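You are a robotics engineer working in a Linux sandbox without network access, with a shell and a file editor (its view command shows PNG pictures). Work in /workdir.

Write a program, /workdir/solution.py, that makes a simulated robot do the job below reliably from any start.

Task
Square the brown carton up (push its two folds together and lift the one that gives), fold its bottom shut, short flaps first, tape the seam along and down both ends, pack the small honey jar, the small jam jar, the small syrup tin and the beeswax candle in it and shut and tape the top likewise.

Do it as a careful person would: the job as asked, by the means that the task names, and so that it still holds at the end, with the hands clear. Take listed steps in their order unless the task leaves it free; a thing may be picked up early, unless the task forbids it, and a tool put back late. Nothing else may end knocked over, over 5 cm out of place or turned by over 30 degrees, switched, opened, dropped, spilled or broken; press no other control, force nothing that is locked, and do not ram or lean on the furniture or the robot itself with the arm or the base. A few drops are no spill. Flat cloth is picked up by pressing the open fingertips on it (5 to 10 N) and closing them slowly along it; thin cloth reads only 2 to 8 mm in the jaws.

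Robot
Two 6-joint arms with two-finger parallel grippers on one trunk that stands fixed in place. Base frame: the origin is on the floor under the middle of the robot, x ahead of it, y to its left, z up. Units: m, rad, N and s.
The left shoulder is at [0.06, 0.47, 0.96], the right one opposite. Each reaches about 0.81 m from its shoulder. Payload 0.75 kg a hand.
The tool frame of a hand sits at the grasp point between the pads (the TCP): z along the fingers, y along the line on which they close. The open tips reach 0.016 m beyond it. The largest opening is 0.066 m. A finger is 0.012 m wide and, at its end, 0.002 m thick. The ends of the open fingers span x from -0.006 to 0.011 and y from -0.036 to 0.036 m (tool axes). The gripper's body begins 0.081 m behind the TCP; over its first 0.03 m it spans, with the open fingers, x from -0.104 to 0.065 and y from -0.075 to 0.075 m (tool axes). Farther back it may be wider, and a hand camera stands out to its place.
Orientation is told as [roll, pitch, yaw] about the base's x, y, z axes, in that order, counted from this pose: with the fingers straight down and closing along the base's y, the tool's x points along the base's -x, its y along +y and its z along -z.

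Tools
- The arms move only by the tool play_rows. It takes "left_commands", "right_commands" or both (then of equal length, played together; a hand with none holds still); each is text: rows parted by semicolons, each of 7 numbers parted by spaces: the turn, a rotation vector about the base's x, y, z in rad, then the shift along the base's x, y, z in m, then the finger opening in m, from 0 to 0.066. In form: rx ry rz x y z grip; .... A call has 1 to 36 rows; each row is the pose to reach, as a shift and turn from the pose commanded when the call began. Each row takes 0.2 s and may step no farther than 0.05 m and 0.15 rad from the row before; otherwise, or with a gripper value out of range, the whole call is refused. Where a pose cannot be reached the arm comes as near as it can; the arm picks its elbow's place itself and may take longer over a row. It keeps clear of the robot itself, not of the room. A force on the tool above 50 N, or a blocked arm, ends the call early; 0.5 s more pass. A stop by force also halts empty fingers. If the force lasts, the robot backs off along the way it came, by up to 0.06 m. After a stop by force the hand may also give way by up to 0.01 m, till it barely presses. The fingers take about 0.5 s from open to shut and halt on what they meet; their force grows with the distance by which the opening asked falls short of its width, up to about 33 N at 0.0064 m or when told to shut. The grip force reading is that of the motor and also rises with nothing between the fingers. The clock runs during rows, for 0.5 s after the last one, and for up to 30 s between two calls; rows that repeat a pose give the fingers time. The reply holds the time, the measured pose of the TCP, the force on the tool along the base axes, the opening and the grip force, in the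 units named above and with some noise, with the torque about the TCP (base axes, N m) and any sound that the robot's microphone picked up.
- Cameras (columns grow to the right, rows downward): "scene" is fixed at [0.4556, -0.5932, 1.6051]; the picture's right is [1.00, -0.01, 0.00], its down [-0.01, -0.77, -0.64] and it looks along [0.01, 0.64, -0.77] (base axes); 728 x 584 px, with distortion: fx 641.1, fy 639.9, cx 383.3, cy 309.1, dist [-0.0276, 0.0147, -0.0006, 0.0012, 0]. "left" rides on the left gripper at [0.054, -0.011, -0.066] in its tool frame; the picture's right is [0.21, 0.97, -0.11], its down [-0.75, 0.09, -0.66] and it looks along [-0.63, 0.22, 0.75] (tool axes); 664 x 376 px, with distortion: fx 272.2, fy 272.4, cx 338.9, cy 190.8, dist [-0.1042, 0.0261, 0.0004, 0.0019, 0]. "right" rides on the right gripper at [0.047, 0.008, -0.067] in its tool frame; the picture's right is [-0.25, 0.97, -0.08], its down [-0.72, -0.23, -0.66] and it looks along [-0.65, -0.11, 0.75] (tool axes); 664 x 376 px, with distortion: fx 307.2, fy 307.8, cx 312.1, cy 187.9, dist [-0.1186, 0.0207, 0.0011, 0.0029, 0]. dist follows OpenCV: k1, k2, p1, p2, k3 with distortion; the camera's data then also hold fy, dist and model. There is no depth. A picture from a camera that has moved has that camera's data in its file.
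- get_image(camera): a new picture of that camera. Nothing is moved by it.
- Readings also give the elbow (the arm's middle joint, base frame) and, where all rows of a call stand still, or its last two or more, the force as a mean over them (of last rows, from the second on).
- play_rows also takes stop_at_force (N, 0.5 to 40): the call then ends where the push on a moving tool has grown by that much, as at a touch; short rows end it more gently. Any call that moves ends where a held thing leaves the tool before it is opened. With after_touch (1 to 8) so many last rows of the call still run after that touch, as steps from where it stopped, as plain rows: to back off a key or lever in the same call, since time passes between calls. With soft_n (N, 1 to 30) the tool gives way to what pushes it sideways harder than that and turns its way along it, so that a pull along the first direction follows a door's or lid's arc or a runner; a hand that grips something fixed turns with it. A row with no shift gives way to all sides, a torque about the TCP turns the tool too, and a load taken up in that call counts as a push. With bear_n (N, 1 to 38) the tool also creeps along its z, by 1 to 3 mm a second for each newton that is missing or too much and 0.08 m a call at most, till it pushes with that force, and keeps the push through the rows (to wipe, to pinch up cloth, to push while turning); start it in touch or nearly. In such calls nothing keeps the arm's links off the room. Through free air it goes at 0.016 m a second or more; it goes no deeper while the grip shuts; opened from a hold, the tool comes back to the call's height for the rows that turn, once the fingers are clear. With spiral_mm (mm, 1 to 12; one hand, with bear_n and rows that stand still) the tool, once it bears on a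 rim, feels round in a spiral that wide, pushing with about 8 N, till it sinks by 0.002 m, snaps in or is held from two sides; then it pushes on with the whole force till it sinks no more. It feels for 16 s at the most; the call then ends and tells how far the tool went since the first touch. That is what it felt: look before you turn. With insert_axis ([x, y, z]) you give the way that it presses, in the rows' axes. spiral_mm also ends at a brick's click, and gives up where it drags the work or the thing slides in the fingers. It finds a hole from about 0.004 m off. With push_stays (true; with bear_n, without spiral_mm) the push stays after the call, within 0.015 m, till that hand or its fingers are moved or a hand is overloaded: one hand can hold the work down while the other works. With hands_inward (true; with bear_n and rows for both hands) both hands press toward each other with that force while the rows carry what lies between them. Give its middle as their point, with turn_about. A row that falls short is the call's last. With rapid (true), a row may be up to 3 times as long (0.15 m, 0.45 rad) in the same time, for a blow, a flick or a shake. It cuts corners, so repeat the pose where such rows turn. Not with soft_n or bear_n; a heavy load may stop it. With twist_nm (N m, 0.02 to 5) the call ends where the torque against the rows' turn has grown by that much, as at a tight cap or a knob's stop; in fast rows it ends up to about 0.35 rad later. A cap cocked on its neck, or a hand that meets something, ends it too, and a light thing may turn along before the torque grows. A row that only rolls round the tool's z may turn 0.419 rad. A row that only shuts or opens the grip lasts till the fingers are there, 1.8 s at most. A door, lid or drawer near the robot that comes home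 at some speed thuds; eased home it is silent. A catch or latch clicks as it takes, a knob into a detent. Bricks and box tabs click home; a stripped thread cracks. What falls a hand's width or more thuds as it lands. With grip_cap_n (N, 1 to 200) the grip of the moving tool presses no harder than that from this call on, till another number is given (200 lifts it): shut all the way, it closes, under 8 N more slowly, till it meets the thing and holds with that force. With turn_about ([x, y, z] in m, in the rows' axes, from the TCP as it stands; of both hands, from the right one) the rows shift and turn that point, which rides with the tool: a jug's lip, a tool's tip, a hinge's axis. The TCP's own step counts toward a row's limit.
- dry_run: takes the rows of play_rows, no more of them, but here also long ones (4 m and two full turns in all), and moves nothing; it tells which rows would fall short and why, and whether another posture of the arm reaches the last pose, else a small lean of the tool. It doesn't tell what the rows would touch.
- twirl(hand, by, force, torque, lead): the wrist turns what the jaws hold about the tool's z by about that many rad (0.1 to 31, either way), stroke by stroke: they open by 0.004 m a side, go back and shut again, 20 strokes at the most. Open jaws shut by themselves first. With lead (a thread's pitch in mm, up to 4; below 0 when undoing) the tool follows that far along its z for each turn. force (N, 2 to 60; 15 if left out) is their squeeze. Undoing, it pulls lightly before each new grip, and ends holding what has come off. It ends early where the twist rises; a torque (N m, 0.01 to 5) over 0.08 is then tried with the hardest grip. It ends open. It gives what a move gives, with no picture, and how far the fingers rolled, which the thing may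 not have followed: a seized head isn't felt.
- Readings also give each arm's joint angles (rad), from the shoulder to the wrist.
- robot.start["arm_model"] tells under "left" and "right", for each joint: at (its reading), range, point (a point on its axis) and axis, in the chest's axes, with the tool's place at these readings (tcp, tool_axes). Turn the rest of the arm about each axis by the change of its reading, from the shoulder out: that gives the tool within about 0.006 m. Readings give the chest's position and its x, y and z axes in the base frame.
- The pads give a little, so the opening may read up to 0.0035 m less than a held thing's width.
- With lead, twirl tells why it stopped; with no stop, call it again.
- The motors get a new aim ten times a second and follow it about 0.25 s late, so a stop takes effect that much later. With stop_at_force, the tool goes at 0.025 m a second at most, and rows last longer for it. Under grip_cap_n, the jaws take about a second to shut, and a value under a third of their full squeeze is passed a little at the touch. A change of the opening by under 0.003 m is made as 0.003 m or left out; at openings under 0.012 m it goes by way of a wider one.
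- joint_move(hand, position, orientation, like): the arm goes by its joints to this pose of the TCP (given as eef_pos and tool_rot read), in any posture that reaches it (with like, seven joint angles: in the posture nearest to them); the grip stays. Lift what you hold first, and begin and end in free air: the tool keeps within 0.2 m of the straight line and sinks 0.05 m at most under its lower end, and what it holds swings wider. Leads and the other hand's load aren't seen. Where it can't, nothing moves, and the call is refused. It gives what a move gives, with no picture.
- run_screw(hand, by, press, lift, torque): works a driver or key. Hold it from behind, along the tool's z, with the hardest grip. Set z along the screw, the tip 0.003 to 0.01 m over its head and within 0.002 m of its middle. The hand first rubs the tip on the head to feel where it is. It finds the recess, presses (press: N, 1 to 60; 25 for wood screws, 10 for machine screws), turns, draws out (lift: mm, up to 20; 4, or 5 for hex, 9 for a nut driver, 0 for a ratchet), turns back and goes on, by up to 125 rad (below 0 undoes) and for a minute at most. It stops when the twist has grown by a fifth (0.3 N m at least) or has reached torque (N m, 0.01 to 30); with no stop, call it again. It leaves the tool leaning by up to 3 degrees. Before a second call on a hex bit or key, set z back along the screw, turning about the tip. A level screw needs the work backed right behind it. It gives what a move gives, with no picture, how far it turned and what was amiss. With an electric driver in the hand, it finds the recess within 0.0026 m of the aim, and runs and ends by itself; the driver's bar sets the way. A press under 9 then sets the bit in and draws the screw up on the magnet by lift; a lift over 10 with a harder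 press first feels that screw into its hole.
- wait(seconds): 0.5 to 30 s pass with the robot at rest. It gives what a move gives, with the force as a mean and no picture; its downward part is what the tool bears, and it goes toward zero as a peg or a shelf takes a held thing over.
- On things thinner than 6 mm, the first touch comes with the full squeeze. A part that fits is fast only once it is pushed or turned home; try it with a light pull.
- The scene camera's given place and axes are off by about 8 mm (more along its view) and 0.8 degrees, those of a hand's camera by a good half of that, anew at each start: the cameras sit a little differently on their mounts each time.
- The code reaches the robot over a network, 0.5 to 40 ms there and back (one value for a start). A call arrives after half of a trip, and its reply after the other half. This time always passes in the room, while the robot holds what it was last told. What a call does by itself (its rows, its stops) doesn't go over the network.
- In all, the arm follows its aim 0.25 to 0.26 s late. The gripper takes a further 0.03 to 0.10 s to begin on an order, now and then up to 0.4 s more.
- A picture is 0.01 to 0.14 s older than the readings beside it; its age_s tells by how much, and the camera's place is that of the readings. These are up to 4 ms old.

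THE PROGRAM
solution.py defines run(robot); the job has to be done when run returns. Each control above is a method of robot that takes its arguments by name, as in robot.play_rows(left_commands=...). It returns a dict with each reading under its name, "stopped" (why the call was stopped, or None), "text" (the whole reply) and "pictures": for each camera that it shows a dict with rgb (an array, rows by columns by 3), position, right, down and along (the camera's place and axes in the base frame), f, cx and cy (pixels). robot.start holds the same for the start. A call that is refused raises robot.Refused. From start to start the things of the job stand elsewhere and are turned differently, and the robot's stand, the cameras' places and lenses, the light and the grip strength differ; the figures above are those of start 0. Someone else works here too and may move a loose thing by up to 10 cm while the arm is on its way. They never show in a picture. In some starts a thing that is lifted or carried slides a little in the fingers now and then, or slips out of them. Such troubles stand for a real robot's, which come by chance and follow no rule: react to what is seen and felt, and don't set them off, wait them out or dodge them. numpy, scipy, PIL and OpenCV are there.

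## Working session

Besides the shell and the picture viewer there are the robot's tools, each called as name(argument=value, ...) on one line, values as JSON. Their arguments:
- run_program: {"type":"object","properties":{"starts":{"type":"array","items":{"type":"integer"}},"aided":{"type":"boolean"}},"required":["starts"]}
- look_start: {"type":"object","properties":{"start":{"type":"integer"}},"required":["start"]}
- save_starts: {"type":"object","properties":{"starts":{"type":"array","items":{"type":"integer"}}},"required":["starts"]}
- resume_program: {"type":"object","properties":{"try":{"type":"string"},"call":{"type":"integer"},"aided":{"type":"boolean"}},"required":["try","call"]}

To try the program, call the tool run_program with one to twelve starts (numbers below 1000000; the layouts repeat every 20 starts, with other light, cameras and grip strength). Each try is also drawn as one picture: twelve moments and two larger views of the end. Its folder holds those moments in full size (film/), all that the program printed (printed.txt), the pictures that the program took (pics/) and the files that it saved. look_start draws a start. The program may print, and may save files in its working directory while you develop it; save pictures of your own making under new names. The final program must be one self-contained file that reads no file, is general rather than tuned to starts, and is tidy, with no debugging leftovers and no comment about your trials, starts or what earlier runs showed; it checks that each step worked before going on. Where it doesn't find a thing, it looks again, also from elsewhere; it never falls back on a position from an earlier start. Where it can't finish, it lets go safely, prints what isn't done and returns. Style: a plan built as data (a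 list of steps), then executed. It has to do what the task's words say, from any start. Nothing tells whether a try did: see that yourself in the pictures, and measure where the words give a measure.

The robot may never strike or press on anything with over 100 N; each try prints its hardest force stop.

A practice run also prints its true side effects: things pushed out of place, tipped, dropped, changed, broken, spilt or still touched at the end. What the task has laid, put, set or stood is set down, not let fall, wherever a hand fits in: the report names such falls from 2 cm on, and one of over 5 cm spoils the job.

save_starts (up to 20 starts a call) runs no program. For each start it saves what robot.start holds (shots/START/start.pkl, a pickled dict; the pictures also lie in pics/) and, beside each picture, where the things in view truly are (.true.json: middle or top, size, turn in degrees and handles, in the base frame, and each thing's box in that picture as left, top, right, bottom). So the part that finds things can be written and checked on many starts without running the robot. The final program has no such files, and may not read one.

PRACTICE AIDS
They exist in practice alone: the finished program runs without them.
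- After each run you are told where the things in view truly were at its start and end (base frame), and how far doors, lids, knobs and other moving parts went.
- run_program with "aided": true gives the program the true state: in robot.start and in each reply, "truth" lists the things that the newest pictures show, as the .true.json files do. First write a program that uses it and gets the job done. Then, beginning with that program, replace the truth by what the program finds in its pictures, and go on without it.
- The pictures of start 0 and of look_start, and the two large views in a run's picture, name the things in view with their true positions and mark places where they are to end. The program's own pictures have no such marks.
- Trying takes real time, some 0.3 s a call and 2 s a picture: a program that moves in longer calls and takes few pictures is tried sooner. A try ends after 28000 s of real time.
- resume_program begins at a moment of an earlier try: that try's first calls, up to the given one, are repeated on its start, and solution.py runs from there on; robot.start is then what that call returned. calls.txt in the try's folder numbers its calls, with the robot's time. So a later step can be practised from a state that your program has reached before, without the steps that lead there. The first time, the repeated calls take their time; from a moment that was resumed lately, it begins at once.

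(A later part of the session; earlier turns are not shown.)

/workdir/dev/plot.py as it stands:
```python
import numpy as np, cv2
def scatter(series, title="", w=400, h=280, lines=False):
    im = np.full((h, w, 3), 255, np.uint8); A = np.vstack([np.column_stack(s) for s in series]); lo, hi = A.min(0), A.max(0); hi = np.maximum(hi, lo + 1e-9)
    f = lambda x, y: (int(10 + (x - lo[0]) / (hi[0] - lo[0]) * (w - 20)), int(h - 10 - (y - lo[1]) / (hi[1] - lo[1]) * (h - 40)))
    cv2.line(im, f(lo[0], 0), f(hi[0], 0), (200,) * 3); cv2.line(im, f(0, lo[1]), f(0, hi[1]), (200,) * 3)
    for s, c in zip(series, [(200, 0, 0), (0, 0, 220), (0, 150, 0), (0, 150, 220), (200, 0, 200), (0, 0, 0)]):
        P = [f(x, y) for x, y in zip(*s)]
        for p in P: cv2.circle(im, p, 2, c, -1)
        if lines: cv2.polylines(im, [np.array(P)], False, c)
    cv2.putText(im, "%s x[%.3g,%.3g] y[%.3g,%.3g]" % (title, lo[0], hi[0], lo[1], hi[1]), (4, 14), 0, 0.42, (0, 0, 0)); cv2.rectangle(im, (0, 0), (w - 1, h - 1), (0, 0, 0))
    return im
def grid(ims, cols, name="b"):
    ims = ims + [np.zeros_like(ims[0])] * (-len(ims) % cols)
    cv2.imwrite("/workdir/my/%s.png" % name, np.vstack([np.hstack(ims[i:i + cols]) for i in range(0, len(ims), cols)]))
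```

```bash
cd /workdir/dev; cat p6_work.py; cat dj.py mkd mkx m2 mj.py mj_extra.py nt
```

```text
# ---------------------------------------------------------------- the worker

# Places from which the left hand looks (x, y, z, azimuth, tilt, roll); the right hand's are their mirror images.
HIGH_LOOKS = ((0.26, 0.33, 1.03, 0, 0, 0), (0.40, 0.30, 1.03, 0, 0, 0), (0.53, 0.32, 1.04, 0, 5, 0), (0.54, 0.50, 1.04, 0, 10, 0),
              (0.42, 0.56, 1.03, 0, 0, 0), (0.30, 0.44, 1.03, 20, 10, 0), (0.25, 0.57, 1.05, 20, 0, 0))
LOW_LOOKS = ((0.27, 0.07, 0.95, 10, 45, 135), (0.40, 0.18, 0.94, -50, 30, 90), (0.53, 0.15, 0.94, -90, 30, 90),
             (0.47, 0.19, 0.93, -130, 60, -90), (0.33, 0.17, 0.93, -90, 60, -90), (0.41, 0.07, 0.93, -90, 45, -135),
             (0.39, -0.02, 0.94, -30, 15, -90))
REST = (0.28, 0.44, 1.03, 0, 0, 0)


def mirrored(arm, x, y, z, azimuth, tilt, roll):
    return Pose((x, y * arm.side, z), aim(azimuth * arm.side, tilt, roll * arm.side))


def backed(pose, distance):
    return pose + pose.R[:, 2] * -distance


def variants(*options):
    """All combinations of the options, those that stray least from each one's first value coming first."""
    picks = sorted(itertools.product(*(range(len(values)) for values in options)), key=norm)
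    return [tuple(values[i] for values, i in zip(options, pick)) for pick in picks]


def opening_for(width):
    return min(width + 0.022, OPEN)


class Worker(Body):
    """The robot together with what it knows of the table."""

    def __init__(self, robot):
        super().__init__(robot)
        self.cameras = {arm: Camera(arm.name, arm) for arm in self.arms}
        self.cameras["scene"] = Camera("scene")
        self.items, self.gun, self.leaflet = make_things()
        self.flat = Thing("flat carton", [], [Part((0.274, 0.41), 0, 0.013, 0, -0.085)])
        self.carton = None
        self.table = Solid(Pose((0.6, 0, TABLE_GUESS - 0.4)), (0.4, 0.8, 0.4))
        self.level, self.spots = TABLE_GUESS, None
        self.held = {}

    def other(self, arm):
        return self.right if arm is self.left else self.left

    def look(self, *eyes):
        cameras = [self.cameras[eye] for eye in eyes if eye in self.cameras]
        return [View(camera, self.robot.get_image(camera=camera.name)["pictures"][camera.name]) for camera in cameras]

    def obstacles(self, *but):
        things = (*self.items, self.gun, self.leaflet, self.flat, self.carton)
        return ([STAND] + [self.table] * (self.table not in but)
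                + [solid for thing in things if thing and thing.place is not None and thing not in but for solid in thing.solids()])

    def go(self, paths, **options):
        """Moves along paths that nothing should stop."""
        if not self.move(paths, **options):
            raise Trouble(f"the move was stopped ({self.reply['stopped']})")

    def travel(self, arm, pose, opening=None, but=(), pace=1.0):
        """Brings one hand to the pose through free air."""
        opening = arm.grip if opening is None else opening
        other = self.other(arm)
        solids = self.obstacles(*but) + [Balls(arm_balls(other, other.q, other.width))]
        way = route(arm, arm.joints(pose, arm.q_sent), max(opening, arm.width), solids)
        if way is None:
            raise Trouble(f"the {arm.name} hand finds no free way")
        path = [(arm.place(q), opening) for q in way]
        self.go({arm: path + path[-1:]}, by_joints=True, step=0.045 * pace, turn=0.14 * pace)

    def look_at(self, arm, target, distance, pitch=40, turn=0):
        """Brings the hand's camera to see the target between the open fingertips, and takes a picture."""
        solids = self.obstacles()
        for steeper, more in itertools.product((0, 10, 20, 30), (0, 15, -15, 30, -30)):
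            turned = aim(heading(target - arm.shoulder) + (turn + more) * arm.side, 62 - pitch - steeper)
            pose = Pose(target, turned) @ Pose(vec(0.47, 0, -0.88) * (distance - 0.095))
            if ease(arm, pose) > 0.05 and gap(arm_balls(arm, arm.joints(pose), OPEN), solids) > 0.02:
                self.travel(arm, pose, OPEN)
                break
        return self.look(arm)

    def survey(self):
        """Looks the table over, calibrates arms and cameras on the flat carton and finds everything."""
        for arm in self.arms:
            self.swing(arm, mirrored(arm, *HIGH_LOOKS[0]))
        views = []
        for number, place in enumerate(HIGH_LOOKS):
            self.go({arm: [(mirrored(arm, *place), OPEN)] * 2 for arm in self.arms}, by_joints=True, step=0.045, turn=0.14)
            views += self.look(*self.arms, *["scene"] * (number % 3 == 0))
        votes = Votes(views, self.level)
        locate(self.leaflet, votes, votes.grid[..., 0] > 0.5)
        for arm in self.arms:
            for place in (*LOW_LOOKS, REST):
                pose = mirrored(arm, *place)
                if gap(hand_balls(pose, OPEN), self.obstacles()) > 0.04:
                    self.travel(arm, pose)
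                    views += self.look(arm)
        for camera in self.cameras.values():
            learn_cast(camera, [view for view in views if view.camera is camera])
        score, place = rough_flat(views)
        if score < 0.15:
            raise Trouble("the flat carton is not to be seen")
        edges, misses = calibrate(views, place)
        if len(misses) < 600 or np.median(np.abs(misses)) > 0.4:
            raise Trouble("the pictures disagree about the flat carton")
        if max(len(points) for view, (points, _, _) in zip(views, edges) if not view.camera.arm) < 55:
            del self.cameras["scene"]
            views = [view for view in views if view.camera.arm]
        self.flat.place, self.level = place, place[2]
        votes = Votes(views, self.level)
        self.table, self.spots = find_table(votes, self.flat.frame)
        self.leaflet.place = None
        self.find([self.leaflet], votes)
        self.find([self.gun], votes)
        self.find(self.items, votes)
        self.views = views

    def find(self, things, votes):
        """Places the things so that together they fit the pictures best; tells whether all are to be seen."""
        free = (votes.clear_of(self.obstacles(self.table, self.flat, *things), 0.015)
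                & (self.table.distance(votes.grid - Z * 0.1) < 0))

        def share_out(order):
            allowed, total, shares = free, 0, {}
            for thing in order:
                shares[thing] = allowed
                score, place = votes.search(thing, allowed)
                allowed = allowed & (np.linalg.norm(votes.grid - place[:3], axis=-1) > 0.038)
                total += score
            return total, shares

        _, shares = max(map(share_out, itertools.permutations(things)), key=lambda result: result[0])
        return all([locate(thing, votes, allowed) for thing, allowed in shares.items()])

    def find_again(self, thing, views, radius):
        """Looks for the thing round where it was last known."""
        return self.find([thing], Votes(views, self.level, thing.place[:2] - radius, thing.place[:2] + radius))

    # ------------------------------------------------------------ planning moves

    def sweep(self, arm, path, near=RELAXED):
        """How much slack the joints keep along the path, and the balls that the arm sweeps."""
        pose, opening, slack, balls = None, arm.grip, 1.0, []
        for point in path:
            end, opening = point if isinstance(point, tuple) else (point, opening) if isinstance(point, Pose) else (pose, point)
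            count = 1 + int(pose is not None and max(norm(end.p - pose.p) / 0.025, norm(logr(end.R @ pose.R.T)) / 0.2))
            for share in np.arange(1, count + 1) / count:
                between = pose.blend(end, share) if pose else end
                slack = min(slack, ease(arm, between, near))
                balls.append(arm_balls(arm, arm.joints(between, near), opening))
            if slack < 0:
                break
            pose = end
        return slack, np.vstack(balls)

    def easiest(self, arm, make, choices, solids=(), near=RELAXED):
        """Of the choices, the one for which the arm follows make(*choice) best; of equally good ones, the first."""
        def cost(choice):
            slack, balls = self.sweep(arm, make(*choice), near)
            nearest = gap(balls[balls[:, 3] > 0.017], solids)
            if slack < 0.02 or nearest < -0.004:
                return math.inf
            return self.toll(balls) + 8 * max(0, 0.2 - slack) + 100 * max(0, 0.01 - nearest)

        total, choice = min((cost(choice) + number / len(choices) / 2, choice) for number, choice in enumerate(choices))
        if total == math.inf:
            raise Trouble(f"the {arm.name} hand finds no way to do it")
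        note("easiest", make.__name__, choice, "%.1f" % total)
        return choice

    def in_the_way(self, balls, margin=0.008):
        return [thing for thing in (*self.loose, self.gun) if thing.place is not None and gap(balls, thing.solids()) < margin]

    @property
    def loose(self):
        return self.items

    def toll(self, balls):
        """What it costs to have these balls swept: things to move first, and nearness to what stays."""
        nearest = gap(balls, [STAND] + self.leaflet.solids())
        if nearest < 0.003:
            return math.inf
        return max(0, 0.02 - nearest) * 100 + sum(3 if thing is self.gun else 0.1 for thing in self.in_the_way(balls))

    # ------------------------------------------------------------ picking and placing

    def stance_cost(self, arm, pose, opening, solids):
        """How awkward it is to bring the hand to this pose along its fingers."""
        slack = min(ease(arm, pose), ease(arm, backed(pose, 0.08)))
        if slack < 0.05:
            return math.inf
        balls = np.vstack([arm_balls(arm, arm.joints(backed(pose, back)), opening) for back in (0, 0.02, 0.05)])
        nearest = gap(balls, solids)
        return math.inf if nearest < -0.002 else max(0, 0.012 - nearest) * 80 + max(0, 0.4 - slack)

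    def grasps(self, thing):
        """The ways to take the thing where it stands, the best first: (cost, arm, grip, width)."""
        solids = self.obstacles(thing, self.table)
        ways = [(cost + self.stance_cost(arm, thing.frame @ grip, opening_for(width), solids), arm, grip, width)
                for arm in self.arms for grip, width, cost in thing.grips()]
        return sorted((way for way in ways if way[0] < math.inf), key=lambda way: way[0])

    def pick(self, thing, choose):
        """Takes the thing in the way that choose() gives as (arm, grip, width, ...), having looked at it once more."""
        for _ in range(6):
            choice = choose()
            arm, grip, width = choice[:3]
            opening, expected = opening_for(width), thing.frame @ grip
            self.travel(arm, backed(expected, 0.08), opening)
            if not self.find_again(thing, self.look(arm, "scene"), 0.03):
                self.seek(thing, arm)
                continue
            grip = min((grip for grip, _, _ in thing.grips()), key=lambda grip: norm((thing.frame @ grip).R - expected.R))
            pose = thing.frame @ grip
            if self.stance_cost(arm, pose, opening, self.obstacles(thing, self.table)) == math.inf:
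                continue
            self.go({arm: [backed(pose, 0.05)] * 2})
            self.settle({arm: backed(pose, 0.05)}, 0.003, 1)
            self.go({arm: [backed(arm.goal, -0.05)] * 2 + [0.0] * 4}, step=0.015)
            if abs(arm.width - width + 0.001) < 0.007:
                break
            self.go({arm: [opening] * 3 + [backed(pose, 0.08)]}, step=0.015)
        else:
            raise Trouble(f"the fingers do not get hold of the {thing.name}")
        hand = thing.frame.inv() @ arm.pose
        askew = 0 if thing.is_round else (heading(hand.R[:, 1]) + 45) % 90 - 45
        closing = hand.R[:, 1]
        held = Pose(hand.p + closing * (closing @ (grip.p - hand.p)), spin(Z, -askew) @ hand.R).inv()
        self.held[arm], thing.place = (thing, held, width), None
        arm.bulk, arm.load = carried(thing.balls, held), (thing.weight, TIP @ held @ thing.balls[:, :3].mean(axis=0))
        self.go({arm: [arm.goal + Z * 0.02]}, step=0.01)
        return choice

    def put(self, arm, frame, opening=None, back=0.06):
        """Sets the held thing down from just above the frame, lets go and draws the hand back."""
        thing, held, width = self.held[arm]
        pose = frame @ held.inv()
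        self.go({arm: [pose + Z * 0.012] * 2}, step=0.015)
        self.settle({arm: pose + Z * 0.012}, 0.003, 1)
        arm.load = (0.0, np.zeros(3))
        self.go({arm: [arm.goal + Z * -0.014] * 2}, step=0.005)
        standing = arm.pose @ held
        thing.place = np.r_[standing.p[:2], frame.p[2], rad(heading(standing.R[:, 0]))]
        self.go({arm: [opening or opening_for(width)] * 3})
        arm.bulk = arm.bulk[:0]
        del self.held[arm]
        self.go({arm: [backed(arm.goal, back)]}, step=0.015)

    def seek(self, thing, arm):
        """Looks for a thing that has left its place, from more and more places."""
        views = self.look("scene")
        for count, place in enumerate(sorted(HIGH_LOOKS, key=lambda place: norm(mirrored(arm, *place).p - thing.place[:3]))):
            self.travel(arm, mirrored(arm, *place), OPEN)
            views += self.look(arm)
            if count and self.find_again(thing, views, 0.1 + 0.04 * count):
                return
        raise Trouble(f"the {thing.name} is not to be seen")

    def parking(self, thing, wanted):
        """A grasp, and a frame on the table that leaves the wanted balls free."""
        solids = self.obstacles(thing, self.table)
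        grasps = self.grasps(thing)[:8]
        turns = (0, 15, -15, 30, -30, 45, -45) if thing is self.gun else (0, 30, -30, 60, -60, 90, -90)
        options = []
        for turn in turns:
            R = spin(Z, turn) @ thing.frame.R
            points = self.spots[:, None] + thing.balls[:, :3] @ R.T
            room, spare = (np.min([solid.distance(points.reshape(-1, 3)).reshape(points.shape[:2]) - thing.balls[:, 3] for solid in group], axis=(0, 2))
                           for group in (solids, [Balls(wanted[wanted[:, 2] - wanted[:, 3] < self.level + 0.1])]))
            way = np.linalg.norm(self.spots - thing.place[:3], axis=1)
            costs = way + abs(turn) / 1000 + 5 * (0.04 - room).clip(0) + 3 * (0.04 - spare).clip(0)
            options += [(costs[i], Pose(self.spots[i], R)) for i in np.flatnonzero((room > 0.015) & (spare > 0.022))]
        for _, frame in sorted(options, key=lambda option: option[0]):
            for _, arm, grip, width in grasps:
                pose = frame @ grip
                if norm((pose.p - arm.shoulder)[:2]) < 0.62 and self.stance_cost(arm, pose, opening_for(width), solids) < 0.3:
                    return arm, grip, width, frame
        raise Trouble(f"there is no room to set the {thing.name} aside")

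    def make_room(self, balls, later=None):
        """Sets aside what stands in the way of the balls, to where it leaves the later ones free as well."""
        wanted = balls if later is None else np.vstack([balls, later])
        for thing in self.in_the_way(balls):
            arm, _, _, frame = self.pick(thing, lambda: self.parking(thing, wanted))
            self.travel(arm, frame @ self.held[arm][1].inv() + Z * 0.02, pace=0.6)
            self.put(arm, frame)


# ======== dev harness
import pickle, io, glob, os, time, traceback
np.set_printoptions(suppress=True, linewidth=200, precision=3)
def tdict(r): return {t["name"].replace("brown carton ", ""): t for t in (r.get("truth") or [])}
def flat_frame(T):
    a = np.array(T["back wall"]["pivot"]); b = np.array(T["left wall"]["centre"])
    ey = unit((b - a) * [1, 1, 0]); ex = np.cross(ey, Z); o = a + ey * 0.29; o[2] = a[2] - 0.0095
    return Pose(o, np.column_stack([ex, ey, Z]))
def ints(v): return "(" + ",".join("%d" % round(x) for x in v) + ")"
class Pk(pickle.Pickler):
    def persistent_id(s, o):
        if isinstance(o, type) and globals().get(o.__name__) is o and o.__module__ == Pose.__module__: return o.__name__
        if isinstance(o, Spy): return "robot"
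class Unpk(pickle.Unpickler):
    def persistent_load(s, n): return None if n == "robot" else globals()[n]
def dumps(o):
    f = io.BytesIO(); Pk(f).dump(o); return f.getvalue()
def loads(b): return Unpk(io.BytesIO(b)).load()
def records(path):
    with open(path, "rb") as f:
        while True:
            try: yield pickle.load(f)
            except EOFError: return
class Spy:
    """wraps the robot: keeps the truth, logs the pictures"""
    def __init__(s, robot): s.r = robot; s.start = robot.start; s.Refused = robot.Refused; s.T = tdict(robot.start); s.first = dict(s.T); s.n = 0; s.fresh = {}
    def __getattr__(s, name):
        def call(**k):
            r = getattr(s.r, name)(**k); s.n += 1; s.fresh = tdict(r); s.T.update(s.fresh); s.first = {**s.T, **s.first}; s.last = r
            if name != "get_image":
                odd = [l for l in r["text"].split("\n") if not l.startswith(("clock", "left_", "right_", "chest", "left joints", "right joints", "stops so"))]
                if odd: note("TEXT", s.n, " | ".join(odd)[:200])
            return r
        return call
def note(*a):
    with open("notes.txt", "a") as f: print(*a, file=f)
def true_carton(T, M, like):
    """carton model from the truth, with the conventions of the model like"""
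    k = {n: M @ np.array(T[n + " wall"]["centre"]) for n in ("left", "right", "back")}; c = (k["left"] + k["right"]) / 2; F = like.frame
    ey = unit(k["left"] - k["right"]); sy = np.sign(ey @ F.R[:, 1]); u = unit(k["back"] - c); su = np.sign(u @ F.R[:, 0])
    C = Carton(np.r_[c[:2], like.place[2], rad(heading(ey * sy) - 90)]); C.on_flaps, C.lying = like.on_flaps, like.lying; C.shear[0] = math.asin(u @ ey * su * sy)
    end = "bottom" if like.on_flaps else "top"; names = [("back", "front")[int(su < 0)], ("left", "right")[int(sy < 0)], ("back", "front")[int(su > 0)], ("left", "right")[int(sy > 0)]]
    C.flaps = np.radians([T.get(f"{n} {end} flap", dict(now=0))["now"] for n in names]); C.dz = c[2] - C.frame.p[2]
    return C
def cdiff(C, D): return "%s yaw%.0f sh%.0f/%.0f fl%s/%s" % (ints((C.place - D.place)[:3] @ table_frame(D.place).R * 1000), deg(wrap(C.place[3] - D.place[3])), deg(C.shear[0]), deg(D.shear[0]), ints(np.degrees(C.flaps)), ints(np.degrees(D.flaps)))
def harness(Base):
    class DevJob(Base):
        def __init__(s, robot):
            super().__init__(Spy(robot)); s.M = Pose(); s.tag = "start"; s.done = []
            if robot.start["clock"] > 0.5:
                key = np.r_[robot.start["left_eef_pos"], robot.start["right_eef_pos"]]; best = (9, None)
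                for f in sorted(glob.glob("/workdir/runs/*/marks.pkl"))[::-1][:80]:
                    for st in records(f):
                        d = norm(st["key"] - key) + 0.00002 * abs(st["clock"] - robot.start["clock"])
                        if d < best[0]: best = (d, st, f)
                spy = s.robot; s.__dict__.update(loads(best[1]["state"])); s.robot = spy; spy.T = {**best[1]["T"], **spy.T}; s.take(dict(robot.start, stopped=None))
                print("resumed", best[2].split("/")[-2], best[1]["tag"], "%.4f" % best[0])
        def state(s): return dumps({k: v for k, v in s.__dict__.items() if k not in ("robot", "reply", "views")})
        def mark(s, tag):
            note("MARK", tag, "call", s.robot.n, "t=%.1f" % s.reply["clock"]); s.tag = tag
            pickle.dump(dict(tag=tag, n=s.robot.n, clock=s.reply["clock"], key=np.r_[s.reply["left_eef_pos"], s.reply["right_eef_pos"]], state=s.state(), T=s.robot.T, reply={k: v for k, v in s.reply.items() if k != "pictures"}), open("marks.pkl", "ab"))
        def look(s, *eyes):
            views = []
            for eye in eyes:
                for v in super().look(eye):
                    views.append(v); p = s.robot.last["pictures"][v.camera.name]
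                    pickle.dump(dict(n=s.robot.n, tag=s.tag, cam=v.camera.name, pic={k: x for k, x in p.items() if k != "rgb"}, T=dict(s.robot.T), fresh=list(s.robot.fresh), state=s.state()), open("looks.pkl", "ab"))
            return views
        def true(s, name): return next((t for k, t in s.robot.T.items() if name in k), None)
        def err(s, th):
            t = s.true(th.name)
            if th.place is None: return th.name[:2] + " MISS%.2f" % getattr(th, "score", 0)
            if not t: return th.name[:2] + "?"
            e = th.frame.inv() @ (s.M @ np.array(t["centre"])) * 1000; e[2] = (deg(th.place[3]) - t["yaw"] + 90) % 180 - 90
            return "%s%.2f/%d%s" % (th.name[:2], th.score, getattr(th, "support", 0), ints(e if len(th.yaws) > 1 else e[:2]))
        def survey(s):
            super().survey()
            if "back wall" in s.robot.T:
                s.M = s.flat.frame @ flat_frame(s.robot.T).inv(); pickle.dump(s.robot.first, open("truth.pkl", "wb"))
                note(ints((s.M @ s.flat.frame.p - s.flat.frame.p) * 1000), ints(s.table.half[:2] * 200), "scene" in s.cameras, *[s.err(t) for t in (s.gun, *s.items)])
        def track(s, views, **k):
            if not hasattr(Base, "track"): D = true_carton(s.robot.T, s.M, s.carton); note("guess", cdiff(s.carton, D), "dz%.0f" % (D.dz * 1000)); k.get("peek") or s.carton.__dict__.update(D.__dict__); return
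            r = super().track(views, **k)
            if s.robot.T: note("track", cdiff(s.carton, true_carton(s.robot.T, s.M, s.carton)), r)
            return r
        def pick(s, th, choose):
            r = super().pick(th, choose); note("picked", th.name, r[0].name, "w%.3f" % r[0].width, "score %.2f" % th.score); return r
        def find_again(s, th, views, radius):
            ok = super().find_again(th, views, radius); note("again", len(views), ok, s.err(th)); return ok
        def angles(s):
            return " ".join("%s=%.0f" % ("".join(w[0] if w != "back" else "k" for w in n.split()[:2]), t["now"]) for n, t in sorted(s.robot.T.items()) if "now" in t and abs(t["now"]) > 1.6 and n not in ("back wall", "right wall"))
        def say(s, tag="", arms=None, F=Pose()):
            note(tag, *["%s%s e%s F%s" % (a.name[0].upper(), ints(F.inv() @ a.pose.p * 1000), ints((a.pose.p - a.goal.p) @ F.R * 1000), ints(a.force @ F.R)) for a in (s.arms if arms is None else arms)], s.angles())
    return DevJob
def dev_run(robot, *steps):
    j = harness(Job)(robot)
    try:
        for name in steps:
            if name not in j.done: getattr(j, name.split(":")[0])(*name.split(":")[2:]); j.done.append(name); j.mark(name)
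    except (Trouble, robot.Refused) as e: print("TROUBLE", name, str(e)[:200], [f.lineno for f in traceback.extract_tb(e.__traceback__)][1:]); note("TROUBLE", e)
    return j
#!/bin/bash
# mkd step step ... : dev solution that runs these Job methods
cd /workdir/dev; s=""; for a in "$@"; do s="$s, \"$a\""; done; (cat p[0-9]_*.py dj.py; echo "def run(robot): dev_run(robot$s)") > ../solution.py; python3 -m py_compile ../solution.py; date
#!/bin/bash
# mkx file.py : dev solution = parts + harness + experiment file
cd /workdir/dev; cat p[0-9]_*.py dj.py "$@" > ../solution.py; python3 -m py_compile ../solution.py; date
#!/bin/bash
# m2 "steps": mock on all layouts with two processes
cd /workdir/dev; python3 mj.py "$1" $(seq 0 9) > /tmp/a.txt 2>&1 & python3 mj.py "$1" $(seq 10 19) > /tmp/b.txt 2>&1; wait; cat /tmp/a.txt /tmp/b.txt | awk '/ ok /{ok=ok" "$1":"$3; next}{print substr($0,1,230)}END{print "ok:",ok}'
"""ideal mock of the job on true layouts: mj.py 'step step' layouts"""
exec(open("/workdir/dev/lm.py").read())
class Mock:
    class Refused(Exception): pass
    def boot(s): s.now = dict(s.start); s.arms = {h: Arm(h, s.start) for h in HANDS}; s.t = 0
    def play_rows(s, **k):
        for h, a in s.arms.items():
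            if h + "_commands" in k:
                rows = k[h + "_commands"].split(";"); real = getattr(s.j, h); q = real.q_sent.copy(); P = real.chain(q); q[[0, 3, 5]] *= -a.side; w = float(rows[-1].split()[6])
                s.now.update({h + "_eef_pos": list(P.p), h + "_tool_rot": list(Rotation.from_matrix(P.R @ DOWN.T).as_euler("xyz")), h + "_joint angles": list(np.insert(q, 2, 0)), h + "_grip_width": max(w, s.j.between.get(h, 0))})
        s.t += 0.5 + 0.2 * len(rows); s.now["clock"] = s.t; s.now["text"] = "heard: rip snap"
        return dict(s.now)
    def joint_move(s, hand, **k): return s.play_rows(**{hand + "_commands": "0 0 0 0 0 0 %f" % s.now[hand + "_grip_width"]})
    def wait(s, seconds): return dict(s.now)
class MJ(Job):
    def look(s, *e): return []
    def find_again(s, *a): return True
    def track(s, *a, **k): return True
    def say(s, *a, **k): pass
    def mark(s, *a): pass
    def pick(s, th, choose):
        def c():
            r = choose(); s.between[r[0].name] = r[2]; return r
        p = th.place.copy(); r = super().pick(th, c); s.log.append(th.name[:3] + ints(p[:2] * 100)); return r
    def put(s, arm, frame, *a, **k):
        super().put(arm, frame, *a, **k); s.between[arm.name] = 0; s.log[-1] += ints(frame.p[:2] * 100)
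if os.path.exists("/workdir/dev/mj_extra.py"): exec(open("/workdir/dev/mj_extra.py").read())
def mock(n, steps):
    r = Mock(); j = layout(n, MJ, r); r.boot(); r.j = j; j.between = {}; j.log = []; t = time.time()
    try:
        for a in j.arms: j.swing(a, mirrored(a, *REST))
        for name in steps: getattr(j, name.split(":")[0])(*name.split(":")[2:])
        print(n, "ok %.0fs/%.0fs" % (r.t, time.time() - t), *j.log, flush=True)
    except Trouble as e: print(n, name, e, ["%s:%d" % (f.name, f.lineno) for f in traceback.extract_tb(e.__traceback__) if "p7" in f.filename or "p6" in f.filename or "p8" in f.filename], *j.log, flush=True)
    return j
if __name__ == "__main__" and len(sys.argv) > 1 and sys.argv[0].endswith("mj.py"):
    for n in map(int, sys.argv[2:] or range(20)): mock(n, sys.argv[1].split())
LOG = []
def note(*a):
    if a[0] == "easiest" and os.environ.get("V"): print("   ", *a[1:])
def _c(s, *a): Job.crack_open(s, *a); return True
MJ.crack_open = _c
def _p(s, arm, *a):
    s.between[arm.name] = 0.0024; Job.pinch(s, arm, *a); s.between[arm.name] = 0
MJ.pinch = _p
#!/bin/bash
# nt RUN FROM [starts]: notes after the mark FROM
r=$(printf %03d $1); f=$2; shift; shift
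for d in $(if [ $# -gt 0 ]; then for s in "$@"; do ls -d /workdir/runs/${r}_*t$s; done; else ls -d /workdir/runs/${r}_*; fi); do echo "== $(basename $d)"; if [ "$f" = "-" ]; then cut -c1-170 $d/notes.txt; else sed -n "/MARK $f/,\$p" $d/notes.txt | cut -c1-170; fi; done
```

```bash
cd /workdir/dev; cat p3_things.py; cat w.py lm.py
```

```text
# ---------------------------------------------------------------- loose things

def colour_classes(tones):
    redness, yellowness, light = np.moveaxis(tones, -1, 0)
    return {"red": redness - 0.5 * yellowness > 0.5,
            "yellow": (redness + yellowness + 0.6 * light.clip(0) > 0.95) & (yellowness > redness) & (redness > 0),
            "green": (redness < -0.13) & (yellowness > 0.05),
            "white": greyness(tones) & (light > 0.15)}


def ring(radius, height, x=0.0, y=0.0, count=12):
    angles = np.arange(count) * 2 * np.pi / count
    return np.column_stack([x + radius * np.cos(angles), y + radius * np.sin(angles), np.full(count, height)])


def stroke(start, end, count=8):
    return np.linspace(start, end, count)


class Solid:
    """A box; with a radius, grown by that much round its upright edges."""

    def __init__(self, pose, half, radius=0.0):
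        self.pose, self.half, self.radius = pose, np.array(half, float), radius

    def distance(self, points):
        x, y, z = np.moveaxis(np.abs((points - self.pose.p) @ self.pose.R) - self.half, -1, 0)
        return self.corner(self.corner(x, y) - self.radius, z)

    @staticmethod
    def corner(a, b):
        return np.where((a > 0) & (b > 0), np.hypot(a, b), np.maximum(a, b))


class Part:
    """An upright part of a thing: a box of size (length, width), or a cylinder of size (diameter,)."""

    def __init__(self, size, low, high, x=0.0, y=0.0, shows=True):
        self.size, self.low, self.high, self.middle, self.shows = size, low, high, vec(x, y, 0), shows
        if len(size) == 1:
            self.corners = ring(size[0] * 0.503, 0, x, y, 28)
        else:
            ends = self.middle + vec(*size, 0) / 2 * [(1, 1, 0), (-1, 1, 0), (-1, -1, 0), (1, -1, 0), (1, 1, 0)]
            self.corners = np.vstack([stroke(a, b, round(norm(b - a) / 0.006) + 1)[1:] for a, b in zip(ends, ends[1:])])

    def solid(self, frame):
        pose, height = frame @ Pose(self.middle + Z * (self.low + self.high) / 2), self.high - self.low
        if len(self.size) == 1:
            return Solid(pose, (0, 0, height / 2), self.size[0] / 2)
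        return Solid(pose, vec(*self.size, height) / 2)

    def outline(self, eye):
        """Points on the edges that show from the eye, each with the ways along the edge and out from it."""
        along = np.roll(self.corners, -1, axis=0) - self.corners
        middles = self.corners + along / 2
        along /= np.linalg.norm(along, axis=1, keepdims=True)
        out = np.cross(along, Z)
        facing = np.sum((eye - middles) * out, axis=1) > 0
        rows = [np.hstack([middles + Z * self.high, along, out])[facing | (eye[2] > self.high)],
                np.hstack([middles + Z * self.low, along, out])[facing | (eye[2] < self.low)]]
        for i in np.flatnonzero(facing != np.roll(facing, 1)):
            rows += [np.r_[self.corners[i] + Z * z, Z, out[i]] for z in np.arange(self.low + 0.004, self.high - 0.002, 0.006)]
        return np.vstack(rows)


class Thing:
    """Something that stands on the table. Probes (colour, weight, points) find it; its parts' edges place it exactly."""

    def __init__(self, name, probes, parts=(), yaws=(0,), rim=None):
        self.name, self.probes, self.parts, self.yaws, self.rim = name, probes, parts, yaws, rim
        self.place = None

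    @property
    def frame(self):
        return table_frame(self.place)

    def solids(self):
        return [part.solid(self.frame) for part in self.parts]


class Leaflet(Thing):
    """The leaning board; its place is the middle of its lower edge."""

    def solids(self):
        return [Solid(self.frame @ Pose(R=spin(Y, 36)) @ Pose((0.05, 0, 0.165)), (0.05, 0.22, 0.165))]


class Item(Thing):
    """Something to pack. Its first part is its body; the rim is that of the part which shows most from above."""

    weight = 1.3

    def __init__(self, name, colour, top_weight, parts, yaws=(0,), rim=0):
        probes = [(colour, 0.4, ring(0.018, 0.03)), (colour, top_weight, ring(0.014, 0.062)), (colour, -0.3, ring(0.045, 0.03))]
        super().__init__(name, probes, parts, yaws, parts[rim])
        size, self.height = parts[0].size, parts[-1].high
        self.is_round = len(size) == 1
        self.balls = vec(*((side * (size[0] - size[-1]) * 0.6, 0, z, size[-1] / 2)
                           for side in (-1, 1) for z in (size[-1] / 2, self.height - size[-1] / 2)))

    def grips(self):
        """Ways to hold it: the fingertips' pose in its frame, its width there, and a cost."""
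        turns = range(0, 360, 15 if self.is_round else 90)
        return [(Pose(Z * (self.rim.high - 0.021), aim(turn, tilt, roll)) @ TIP, self.parts[0].size[0 if turn % 180 else -1],
                 abs(tilt - 15) / 100 + roll / 1000 + 0.1 * (turn % 180 and not self.is_round))
                for turn in turns for tilt in (5, 15, 25, 35, 45) for roll in (0, 180)]


class Gun(Thing):
    """The tape gun; x runs from the handle to the nose, z is up as it lies."""

    weight, is_round = 4.4, False
    balls = vec(*((x, -0.0168, 0.029, 0.018) for x in np.linspace(-0.14, -0.04, 5)), *np.c_[ring(0.027, 0.029, 0.037, 0.0095, 6), [0.03] * 6],
                (0.105, -0.03, 0.029, 0.029), (0.1415, -0.0505, 0.015, 0.014), (0.1415, -0.0505, 0.042, 0.014))

    def __init__(self):
        super().__init__(
            "tape gun",
            [("red", 0.35, ring(0.026, 0.055, 0.037, 0.0095)), ("yellow", 0.3, ring(0.045, 0.055, 0.037, 0.0095)),
             ("red", 0.35, stroke((-0.145, -0.0168, 0.03), (-0.04, -0.0168, 0.03)))],
            [Part((0.12, 0.022), 0.013, 0.045, -0.0935, -0.0168), Part((0.106,), 0.005, 0.053, 0.037, 0.0095),
             Part((0.073,), 0.053, 0.054, 0.037, 0.0095), Part((0.075, 0.07), 0, 0.056, 0.116, -0.03, shows=False)],
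            range(0, 360, 5))

    def grips(self):
        return [(Pose((-0.05, -0.0168, 0.029), aim(turn, 0, 180)) @ TIP, 0.022, abs(turn) / 20) for turn in (0, 6, -6, 11, -11)]


def make_things():
    honey = Item("honey jar", "yellow", -0.3, [Part((0.052,), 0.001, 0.054), Part((0.049,), 0.060, 0.068)], rim=1)
    jam = Item("jam jar", "red", -0.3, [Part((0.052,), 0.001, 0.048), Part((0.049,), 0.054, 0.062)], rim=1)
    tin = Item("syrup tin", "green", 0.2, [Part((0.052, 0.036), 0.001, 0.062), Part((0.02,), 0.066, 0.071)], range(0, 180, 10))
    candle = Item("candle", "yellow", 0.2, [Part((0.0448,), 0.001, 0.055)])
    leaflet = Leaflet("leaflet", [("white", 1.0, stroke((0.015, -0.2, 0.01), (0.015, 0.2, 0.01), 40)),
                                  ("white", -1.0, stroke((-0.012, -0.2, 0.0), (-0.012, 0.2, 0.0), 40)),
                                  ("white", -0.3, stroke((0.01, -0.225, 0.01), (0.01, 0.225, 0.01), 2))], yaws=range(-60, 61, 3))
    return (honey, jam, tin, candle), Gun(), leaflet


class Votes:
    """Maps of the table that tell, for a height over it, what the views agree on there."""

    CELL = 0.003

    def __init__(self, views, level, low=(0.14, -0.78), high=(0.92, 0.78)):
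        self.views, self.maps = views, {}
        self.grid = lattice(*(np.arange(a, b, self.CELL) for a, b in zip(low, high)), [level])[:, :, 0]

    def layer(self, height):
        """The share of each colour, and under "edge" the way that edges run, as a complex number of twice their angle."""
        if height not in self.maps:
            sums, seen = {}, 0
            for view in self.views:
                pixels = view.project((self.grid + Z * height).astype(np.float32))
                (ux, vx), (uy, vy) = (np.moveaxis(np.gradient(pixels, axis=axis), -1, 0) for axis in (0, 1))
                weight = np.sqrt(np.abs(ux * vy - uy * vx)).clip(0, 2) / 2 * view.shows(pixels)
                colours = contrasts(view.colours(pixels))
                slope = np.gradient(colours, axis=0) + 1j * np.gradient(colours, axis=1)
                found = dict(colour_classes(view.tones(pixels)),
                             edge=np.sum(slope ** 2, axis=2) / (np.sum(np.abs(slope) ** 2, axis=2) + 0.04))
                sums = {name: sums.get(name, 0) + weight * value for name, value in found.items()}
                seen = seen + weight
            self.maps[height] = {name: np.pad(value / np.maximum(seen, 0.5 + len(self.views) / 10), 80) for name, value in sums.items()}
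        return self.maps[height]

    def clear_of(self, solids, margin):
        return np.all([solid.distance(self.grid + Z * 0.03) > margin for solid in solids], axis=0)

    def gather(self, name, points, factors):
        votes, (rows, columns) = self.layer(points[0, 2])[name], self.grid.shape[:2]
        shifts = np.round(points[:, :2] / self.CELL).astype(int) + 80
        return sum(votes[i:i + rows, j:j + columns] * factor for (i, j), factor in zip(shifts, factors)).real / len(points)

    def scores(self, thing):
        """For each cell, how well the thing fits there, and at which yaw."""
        if thing not in self.maps:
            best, yaws = np.full(self.grid.shape[:2], -1.0), np.zeros(self.grid.shape[:2])
            for yaw in thing.yaws:
                turn = spin(Z, yaw).T
                score = sum(self.gather(colour, points @ turn, itertools.repeat(weight)) for colour, weight, points in thing.probes)
                if thing.rim:
                    points, _, out = np.hsplit(thing.rim.outline(Z)[:len(thing.rim.corners)], 3)
                    score = score + self.gather("edge", points @ turn, (out @ turn @ (1, -1j, 0)) ** 2)
                yaws[score > best] = rad(yaw)
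                best = np.maximum(best, score)
            self.maps[thing] = best, yaws
        return self.maps[thing]

    def search(self, thing, allowed=True):
        scores, yaws = self.scores(thing)
        scores = np.where(allowed, scores, -1)
        cell = np.unravel_index(scores.argmax(), scores.shape)
        return scores[cell], np.r_[self.grid[cell], yaws[cell]]


def contrasts(colours):
    """Colours on a scale on which a change of hue counts for more than one of brightness."""
    roots = np.sqrt(colours)
    return roots - 0.6 * roots.mean(axis=-1, keepdims=True)


def strongest_edges(view, points, along, out, reach):
    """For each edge point: the sharpest change of colour across it within reach, the step across, and the change."""
    pixels, normals = across(view, points, along, out)
    span = reach * view.focus[0] / np.linalg.norm(points - view.pose.p, axis=1) + 2
    offsets = np.arange(-math.ceil(span.max()) - 1, math.ceil(span.max()) + 1.1, 0.5)
    colours = contrasts(view.colours(pixels[:, None] + offsets[:, None] * normals[:, None]))
    change = np.linalg.norm(colours[:, 4:] - colours[:, :-4], axis=2)
    offsets = offsets[2:-2]
    best = (change * np.exp(-0.5 * (offsets / span[:, None]) ** 2) * (np.abs(offsets) <= span[:, None])).argmax(axis=1)
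    found = pixels + offsets[best, None] * normals
    return found, normals, span, change[np.arange(len(best)), best] * view.shows(pixels) * view.shows(found)


def thing_edges(view, thing, frame, reach):
    rows = np.vstack([part.outline(frame.inv() @ view.pose.p) for part in thing.parts if part.shows])
    points, along, out = np.hsplit(rows, 3)
    found, normals, span, change = strongest_edges(view, frame @ points, along @ frame.R.T, out @ frame.R.T, reach)
    good = change > 0.5
    return points[good], found[good], (normals / (1 + span / 2)[:, None])[good]


def refine(thing, views, place, reaches):
    """Fits the place to the thing's edges; returns how many edge points agree with it."""
    def misses():
        frame = table_frame(place)
        return np.concatenate([np.sum((view.project(frame @ points, pose) - found) * weights, axis=1)
                               for view, pose, (points, found, weights) in zip(views, poses, edges)])

    poses, expected = [view.pose for view in views], place.copy()
    for reach in reaches:
        edges = [thing_edges(view, thing, table_frame(place), reach) for view in views]
        adjust([(place, expected, vec(0.02, 0.02, 0.0005, 0.5 if len(thing.yaws) > 1 else 1e-4))], misses)
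    return np.sum(np.exp(-(2 * misses()) ** 2))


def locate(thing, votes, allowed=True):
    """Finds the thing in the votes' views; tells whether it is there."""
    score, place = votes.search(thing, allowed)
    thing.score = score
    if score < 0.58:
        return False
    if thing.parts:
        views = [view for view in votes.views if view.holds(view.project(place[:3] + Z * 0.03))]
        views = sorted(views, key=lambda view: norm(view.pose.p - place[:3]) / view.focus[0])[:8]
        thing.support = refine(thing, views, place, (0.004, 0.002, 0.001))
    thing.place = place
    return True


def bare_table(votes, flat):
    """Where the views agree on bare table top, in the tone that it has round the flat carton, or on card."""
    rim = flat @ (ring(1, 0, count=60) * (0.2, 0.28, 0) - Y * 0.085)
    samples = np.vstack([view.tones(pixels[view.holds(pixels)]) for view in votes.views for pixels in [view.project(rim)]])
    wood = np.median(samples[~greyness(samples)], axis=0)
    bare, seen = 0, 0
    for view in votes.views:
        pixels = view.project(votes.grid)
        tones = view.tones(pixels)
        other = np.any(list(colour_classes(tones).values()), axis=0) | greyness(tones)
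        strength = tones[..., :2] @ wood[:2] / (wood[:2] @ wood[:2])
        alike = ((np.linalg.norm(tones[..., :2] - strength[..., None] * wood[:2], axis=-1) < 0.05)
                 & (strength > 0.55) & (strength < 1.35) & (np.abs(tones[..., 2] - wood[2]) < 0.55))
        alike |= cardness(tones) > 0.5
        bare = bare + (view.shows(pixels) & alike)
        seen = seen + (view.shows(pixels) & (alike | ~other))
    return (bare >= 3) & (bare > 0.6 * seen)


def best_run(values):
    """First and last index of the stretch with the greatest sum."""
    sums = np.r_[0, np.cumsum(values)]
    end = np.argmax(sums - np.minimum.accumulate(sums))
    return np.argmin(sums[:end + 1]), end - 1


def find_table(votes, flat):
    """The table as the rectangle that holds most bare top and least else, and the spots on it that are surely table."""
    bare = bare_table(votes, flat)
    gains, points = np.where(bare[::2, ::2], 1.0, -0.7).ravel(), votes.grid[::2, ::2].reshape(-1, 3) - flat.p
    best = (0, None)
    for yaw in range(-44, 45):
        cells = np.round((points @ spin(Z, yaw))[:, :2] / 0.01).astype(int) + 150
        limits = np.array([(140, 160), (130, 160)])
        for axis in (1, 0, 1, 0):
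            band = (cells[:, 1 - axis] >= limits[1 - axis, 0]) & (cells[:, 1 - axis] <= limits[1 - axis, 1])
            profile = np.bincount(cells[band, axis], gains[band])
            limits[axis] = best_run(profile - 1e-6)
        gain = profile[limits[0, 0]:limits[0, 1] + 1].sum()
        if gain > best[0]:
            middle = flat.p + spin(Z, yaw) @ vec(*(limits.mean(axis=1) - 150) * 0.01, -0.4)
            best = (gain, Solid(Pose(middle, spin(Z, yaw)), (*(np.ptp(limits, axis=1) + 1) * 0.005, 0.4)))
    sure = (cv2.blur(bare.astype(float), (31, 31)) > 0.7) & (best[1].distance(votes.grid - Z * 0.1) < -0.055)
    return best[1], votes.grid[::5, ::5][sure[::5, ::5]]
"""offline: loads all parts + harness; looks(run_dir) rebuilds the views"""
import glob as _g, os as _o, sys
for _f in sorted(_g.glob("/workdir/dev/p[0-9]_*.py")) + ["/workdir/dev/dj.py"]: exec(compile(open(_f).read(), _f, "exec"))
from plot import grid
def rdir(run, n=""): return sorted(_g.glob(f"/workdir/runs/{run:03d}_*{n}"))[0]
class State: pass
def state(blob):
    j = object.__new__(globals().get("Job", Worker)); j.__dict__.update(loads(blob)); return j
def looks(d, j=None, tags=None):
    """views of a run, tied to the cameras of state j (default: last mark)"""
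    j = j or state(list(records(d + "/marks.pkl"))[-1]["state"]); cams = {c.name: c for c in j.cameras.values()}; out = []
    files = [f for f in sorted(_g.glob(d + "/pics/*.png"), key=lambda f: int(_o.path.basename(f).split("_")[0]))]; R = list(records(d + "/looks.pkl")); files = files[-len(R):]
    for r, f in zip(R, files):
        if r["cam"] not in cams or (tags and r["tag"] not in tags): continue
        assert r["cam"] in f
        then = state(r["state"]); c = cams[r["cam"]]
        if c.arm: a = getattr(then, c.name); keep = c.arm.reading, c.arm.q; c.arm.reading, c.arm.q = a.reading, a.q
        v = View(c, dict(r["pic"], rgb=cv2.imread(f)[..., ::-1].copy())); v.then, v.T, v.tag, v.n, v.fresh = then, r["T"], r["tag"], r["n"], r["fresh"]; out.append(v)
        if c.arm: c.arm.reading, c.arm.q = keep
    return j, out
def draw(v, P=(), col=(0, 255, 0), im=None, s=1, px=False):
    if im is None: im = cv2.resize(v.rgb[..., ::-1], None, fx=s, fy=s, interpolation=cv2.INTER_CUBIC if s > 1 else cv2.INTER_AREA)
    if len(P):
        for u in (P if px else v.project(np.reshape(P, (-1, 3)))):
            if v.holds(u): cv2.circle(im, tuple((((u + .5) * s - .5) * 16).astype(int)), 16, col, -1, cv2.LINE_AA, 4)
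    return im
def patch(v, im, c, r=0.05, size=100):
    k = r * v.focus[0] / (v.pose.inv() @ c)[2]; u = v.project(c); h = size / 2
    return cv2.warpAffine(im, np.array([[k / h, 0, u[0] - k], [0, k / h, u[1] - k]]), (size, size), flags=cv2.WARP_INVERSE_MAP | cv2.INTER_LINEAR)
"""offline job on a true layout"""
exec(open("/workdir/dev/w.py").read())
LAY = pickle.load(open("/workdir/dev/lay.pkl", "rb"))
EDGE = {0: (334, -30, 9), 1: (245, -51, -2), 2: (212, -60, -6), 3: (281, 7, 13), 4: (236, -8, 8), 5: (243, -116, -9), 6: (280, 11, 10), 7: (222, -71, -1), 8: (286, -35, -4), 9: (238, -55, -7), 14: (250, -50, 0), 16: (250, -50, 0)}
def layout(n, cls=None, robot=None):
    r = robot or State(); r.start = pickle.load(open(f"/workdir/shots/{n}/start.pkl", "rb")); j = (cls or Job)(r); T = LAY[n]; F = flat_frame(T); j.level = z = F.p[2]
    j.flat.place = np.r_[F.p, rad(heading(F.R[:, 0]))]
    for th in (*j.items, j.gun):
        t = [t for k, t in T.items() if th.name in k][0]; th.place = np.r_[t["centre"][:2], z, rad(t["yaw"])]
    t = T.get("carton leaflet", dict(centre=[0.84, 0, 0], yaw=-69) if n == 0 else dict(centre=[0.8, 0, 0], yaw=-90)); j.leaflet.place = np.r_[(np.array(t["centre"]) - spin(Z, t["yaw"] + 90) @ X * 0.103)[:2], z, rad(t["yaw"] + 90)]
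    if n in EDGE: x, y, a = EDGE[n]; j.table = Solid(Pose((x / 1e3, y / 1e3, z - 0.4), spin(Z, a)) @ Pose(X * 0.35), (0.35, 0.6, 0.4))
    else: j.table = state(list(records(rdir(53, 100 + n) + "/marks.pkl"))[-1]["state"]).table; j.table.pose.p[2] = z - 0.4
    g = lattice(np.arange(0.14, 0.92, 0.015), np.arange(-0.78, 0.78, 0.015), [z]).reshape(-1, 3); j.spots = g[(j.table.distance(g - Z * 0.1) < -0.055)]
    return j
```

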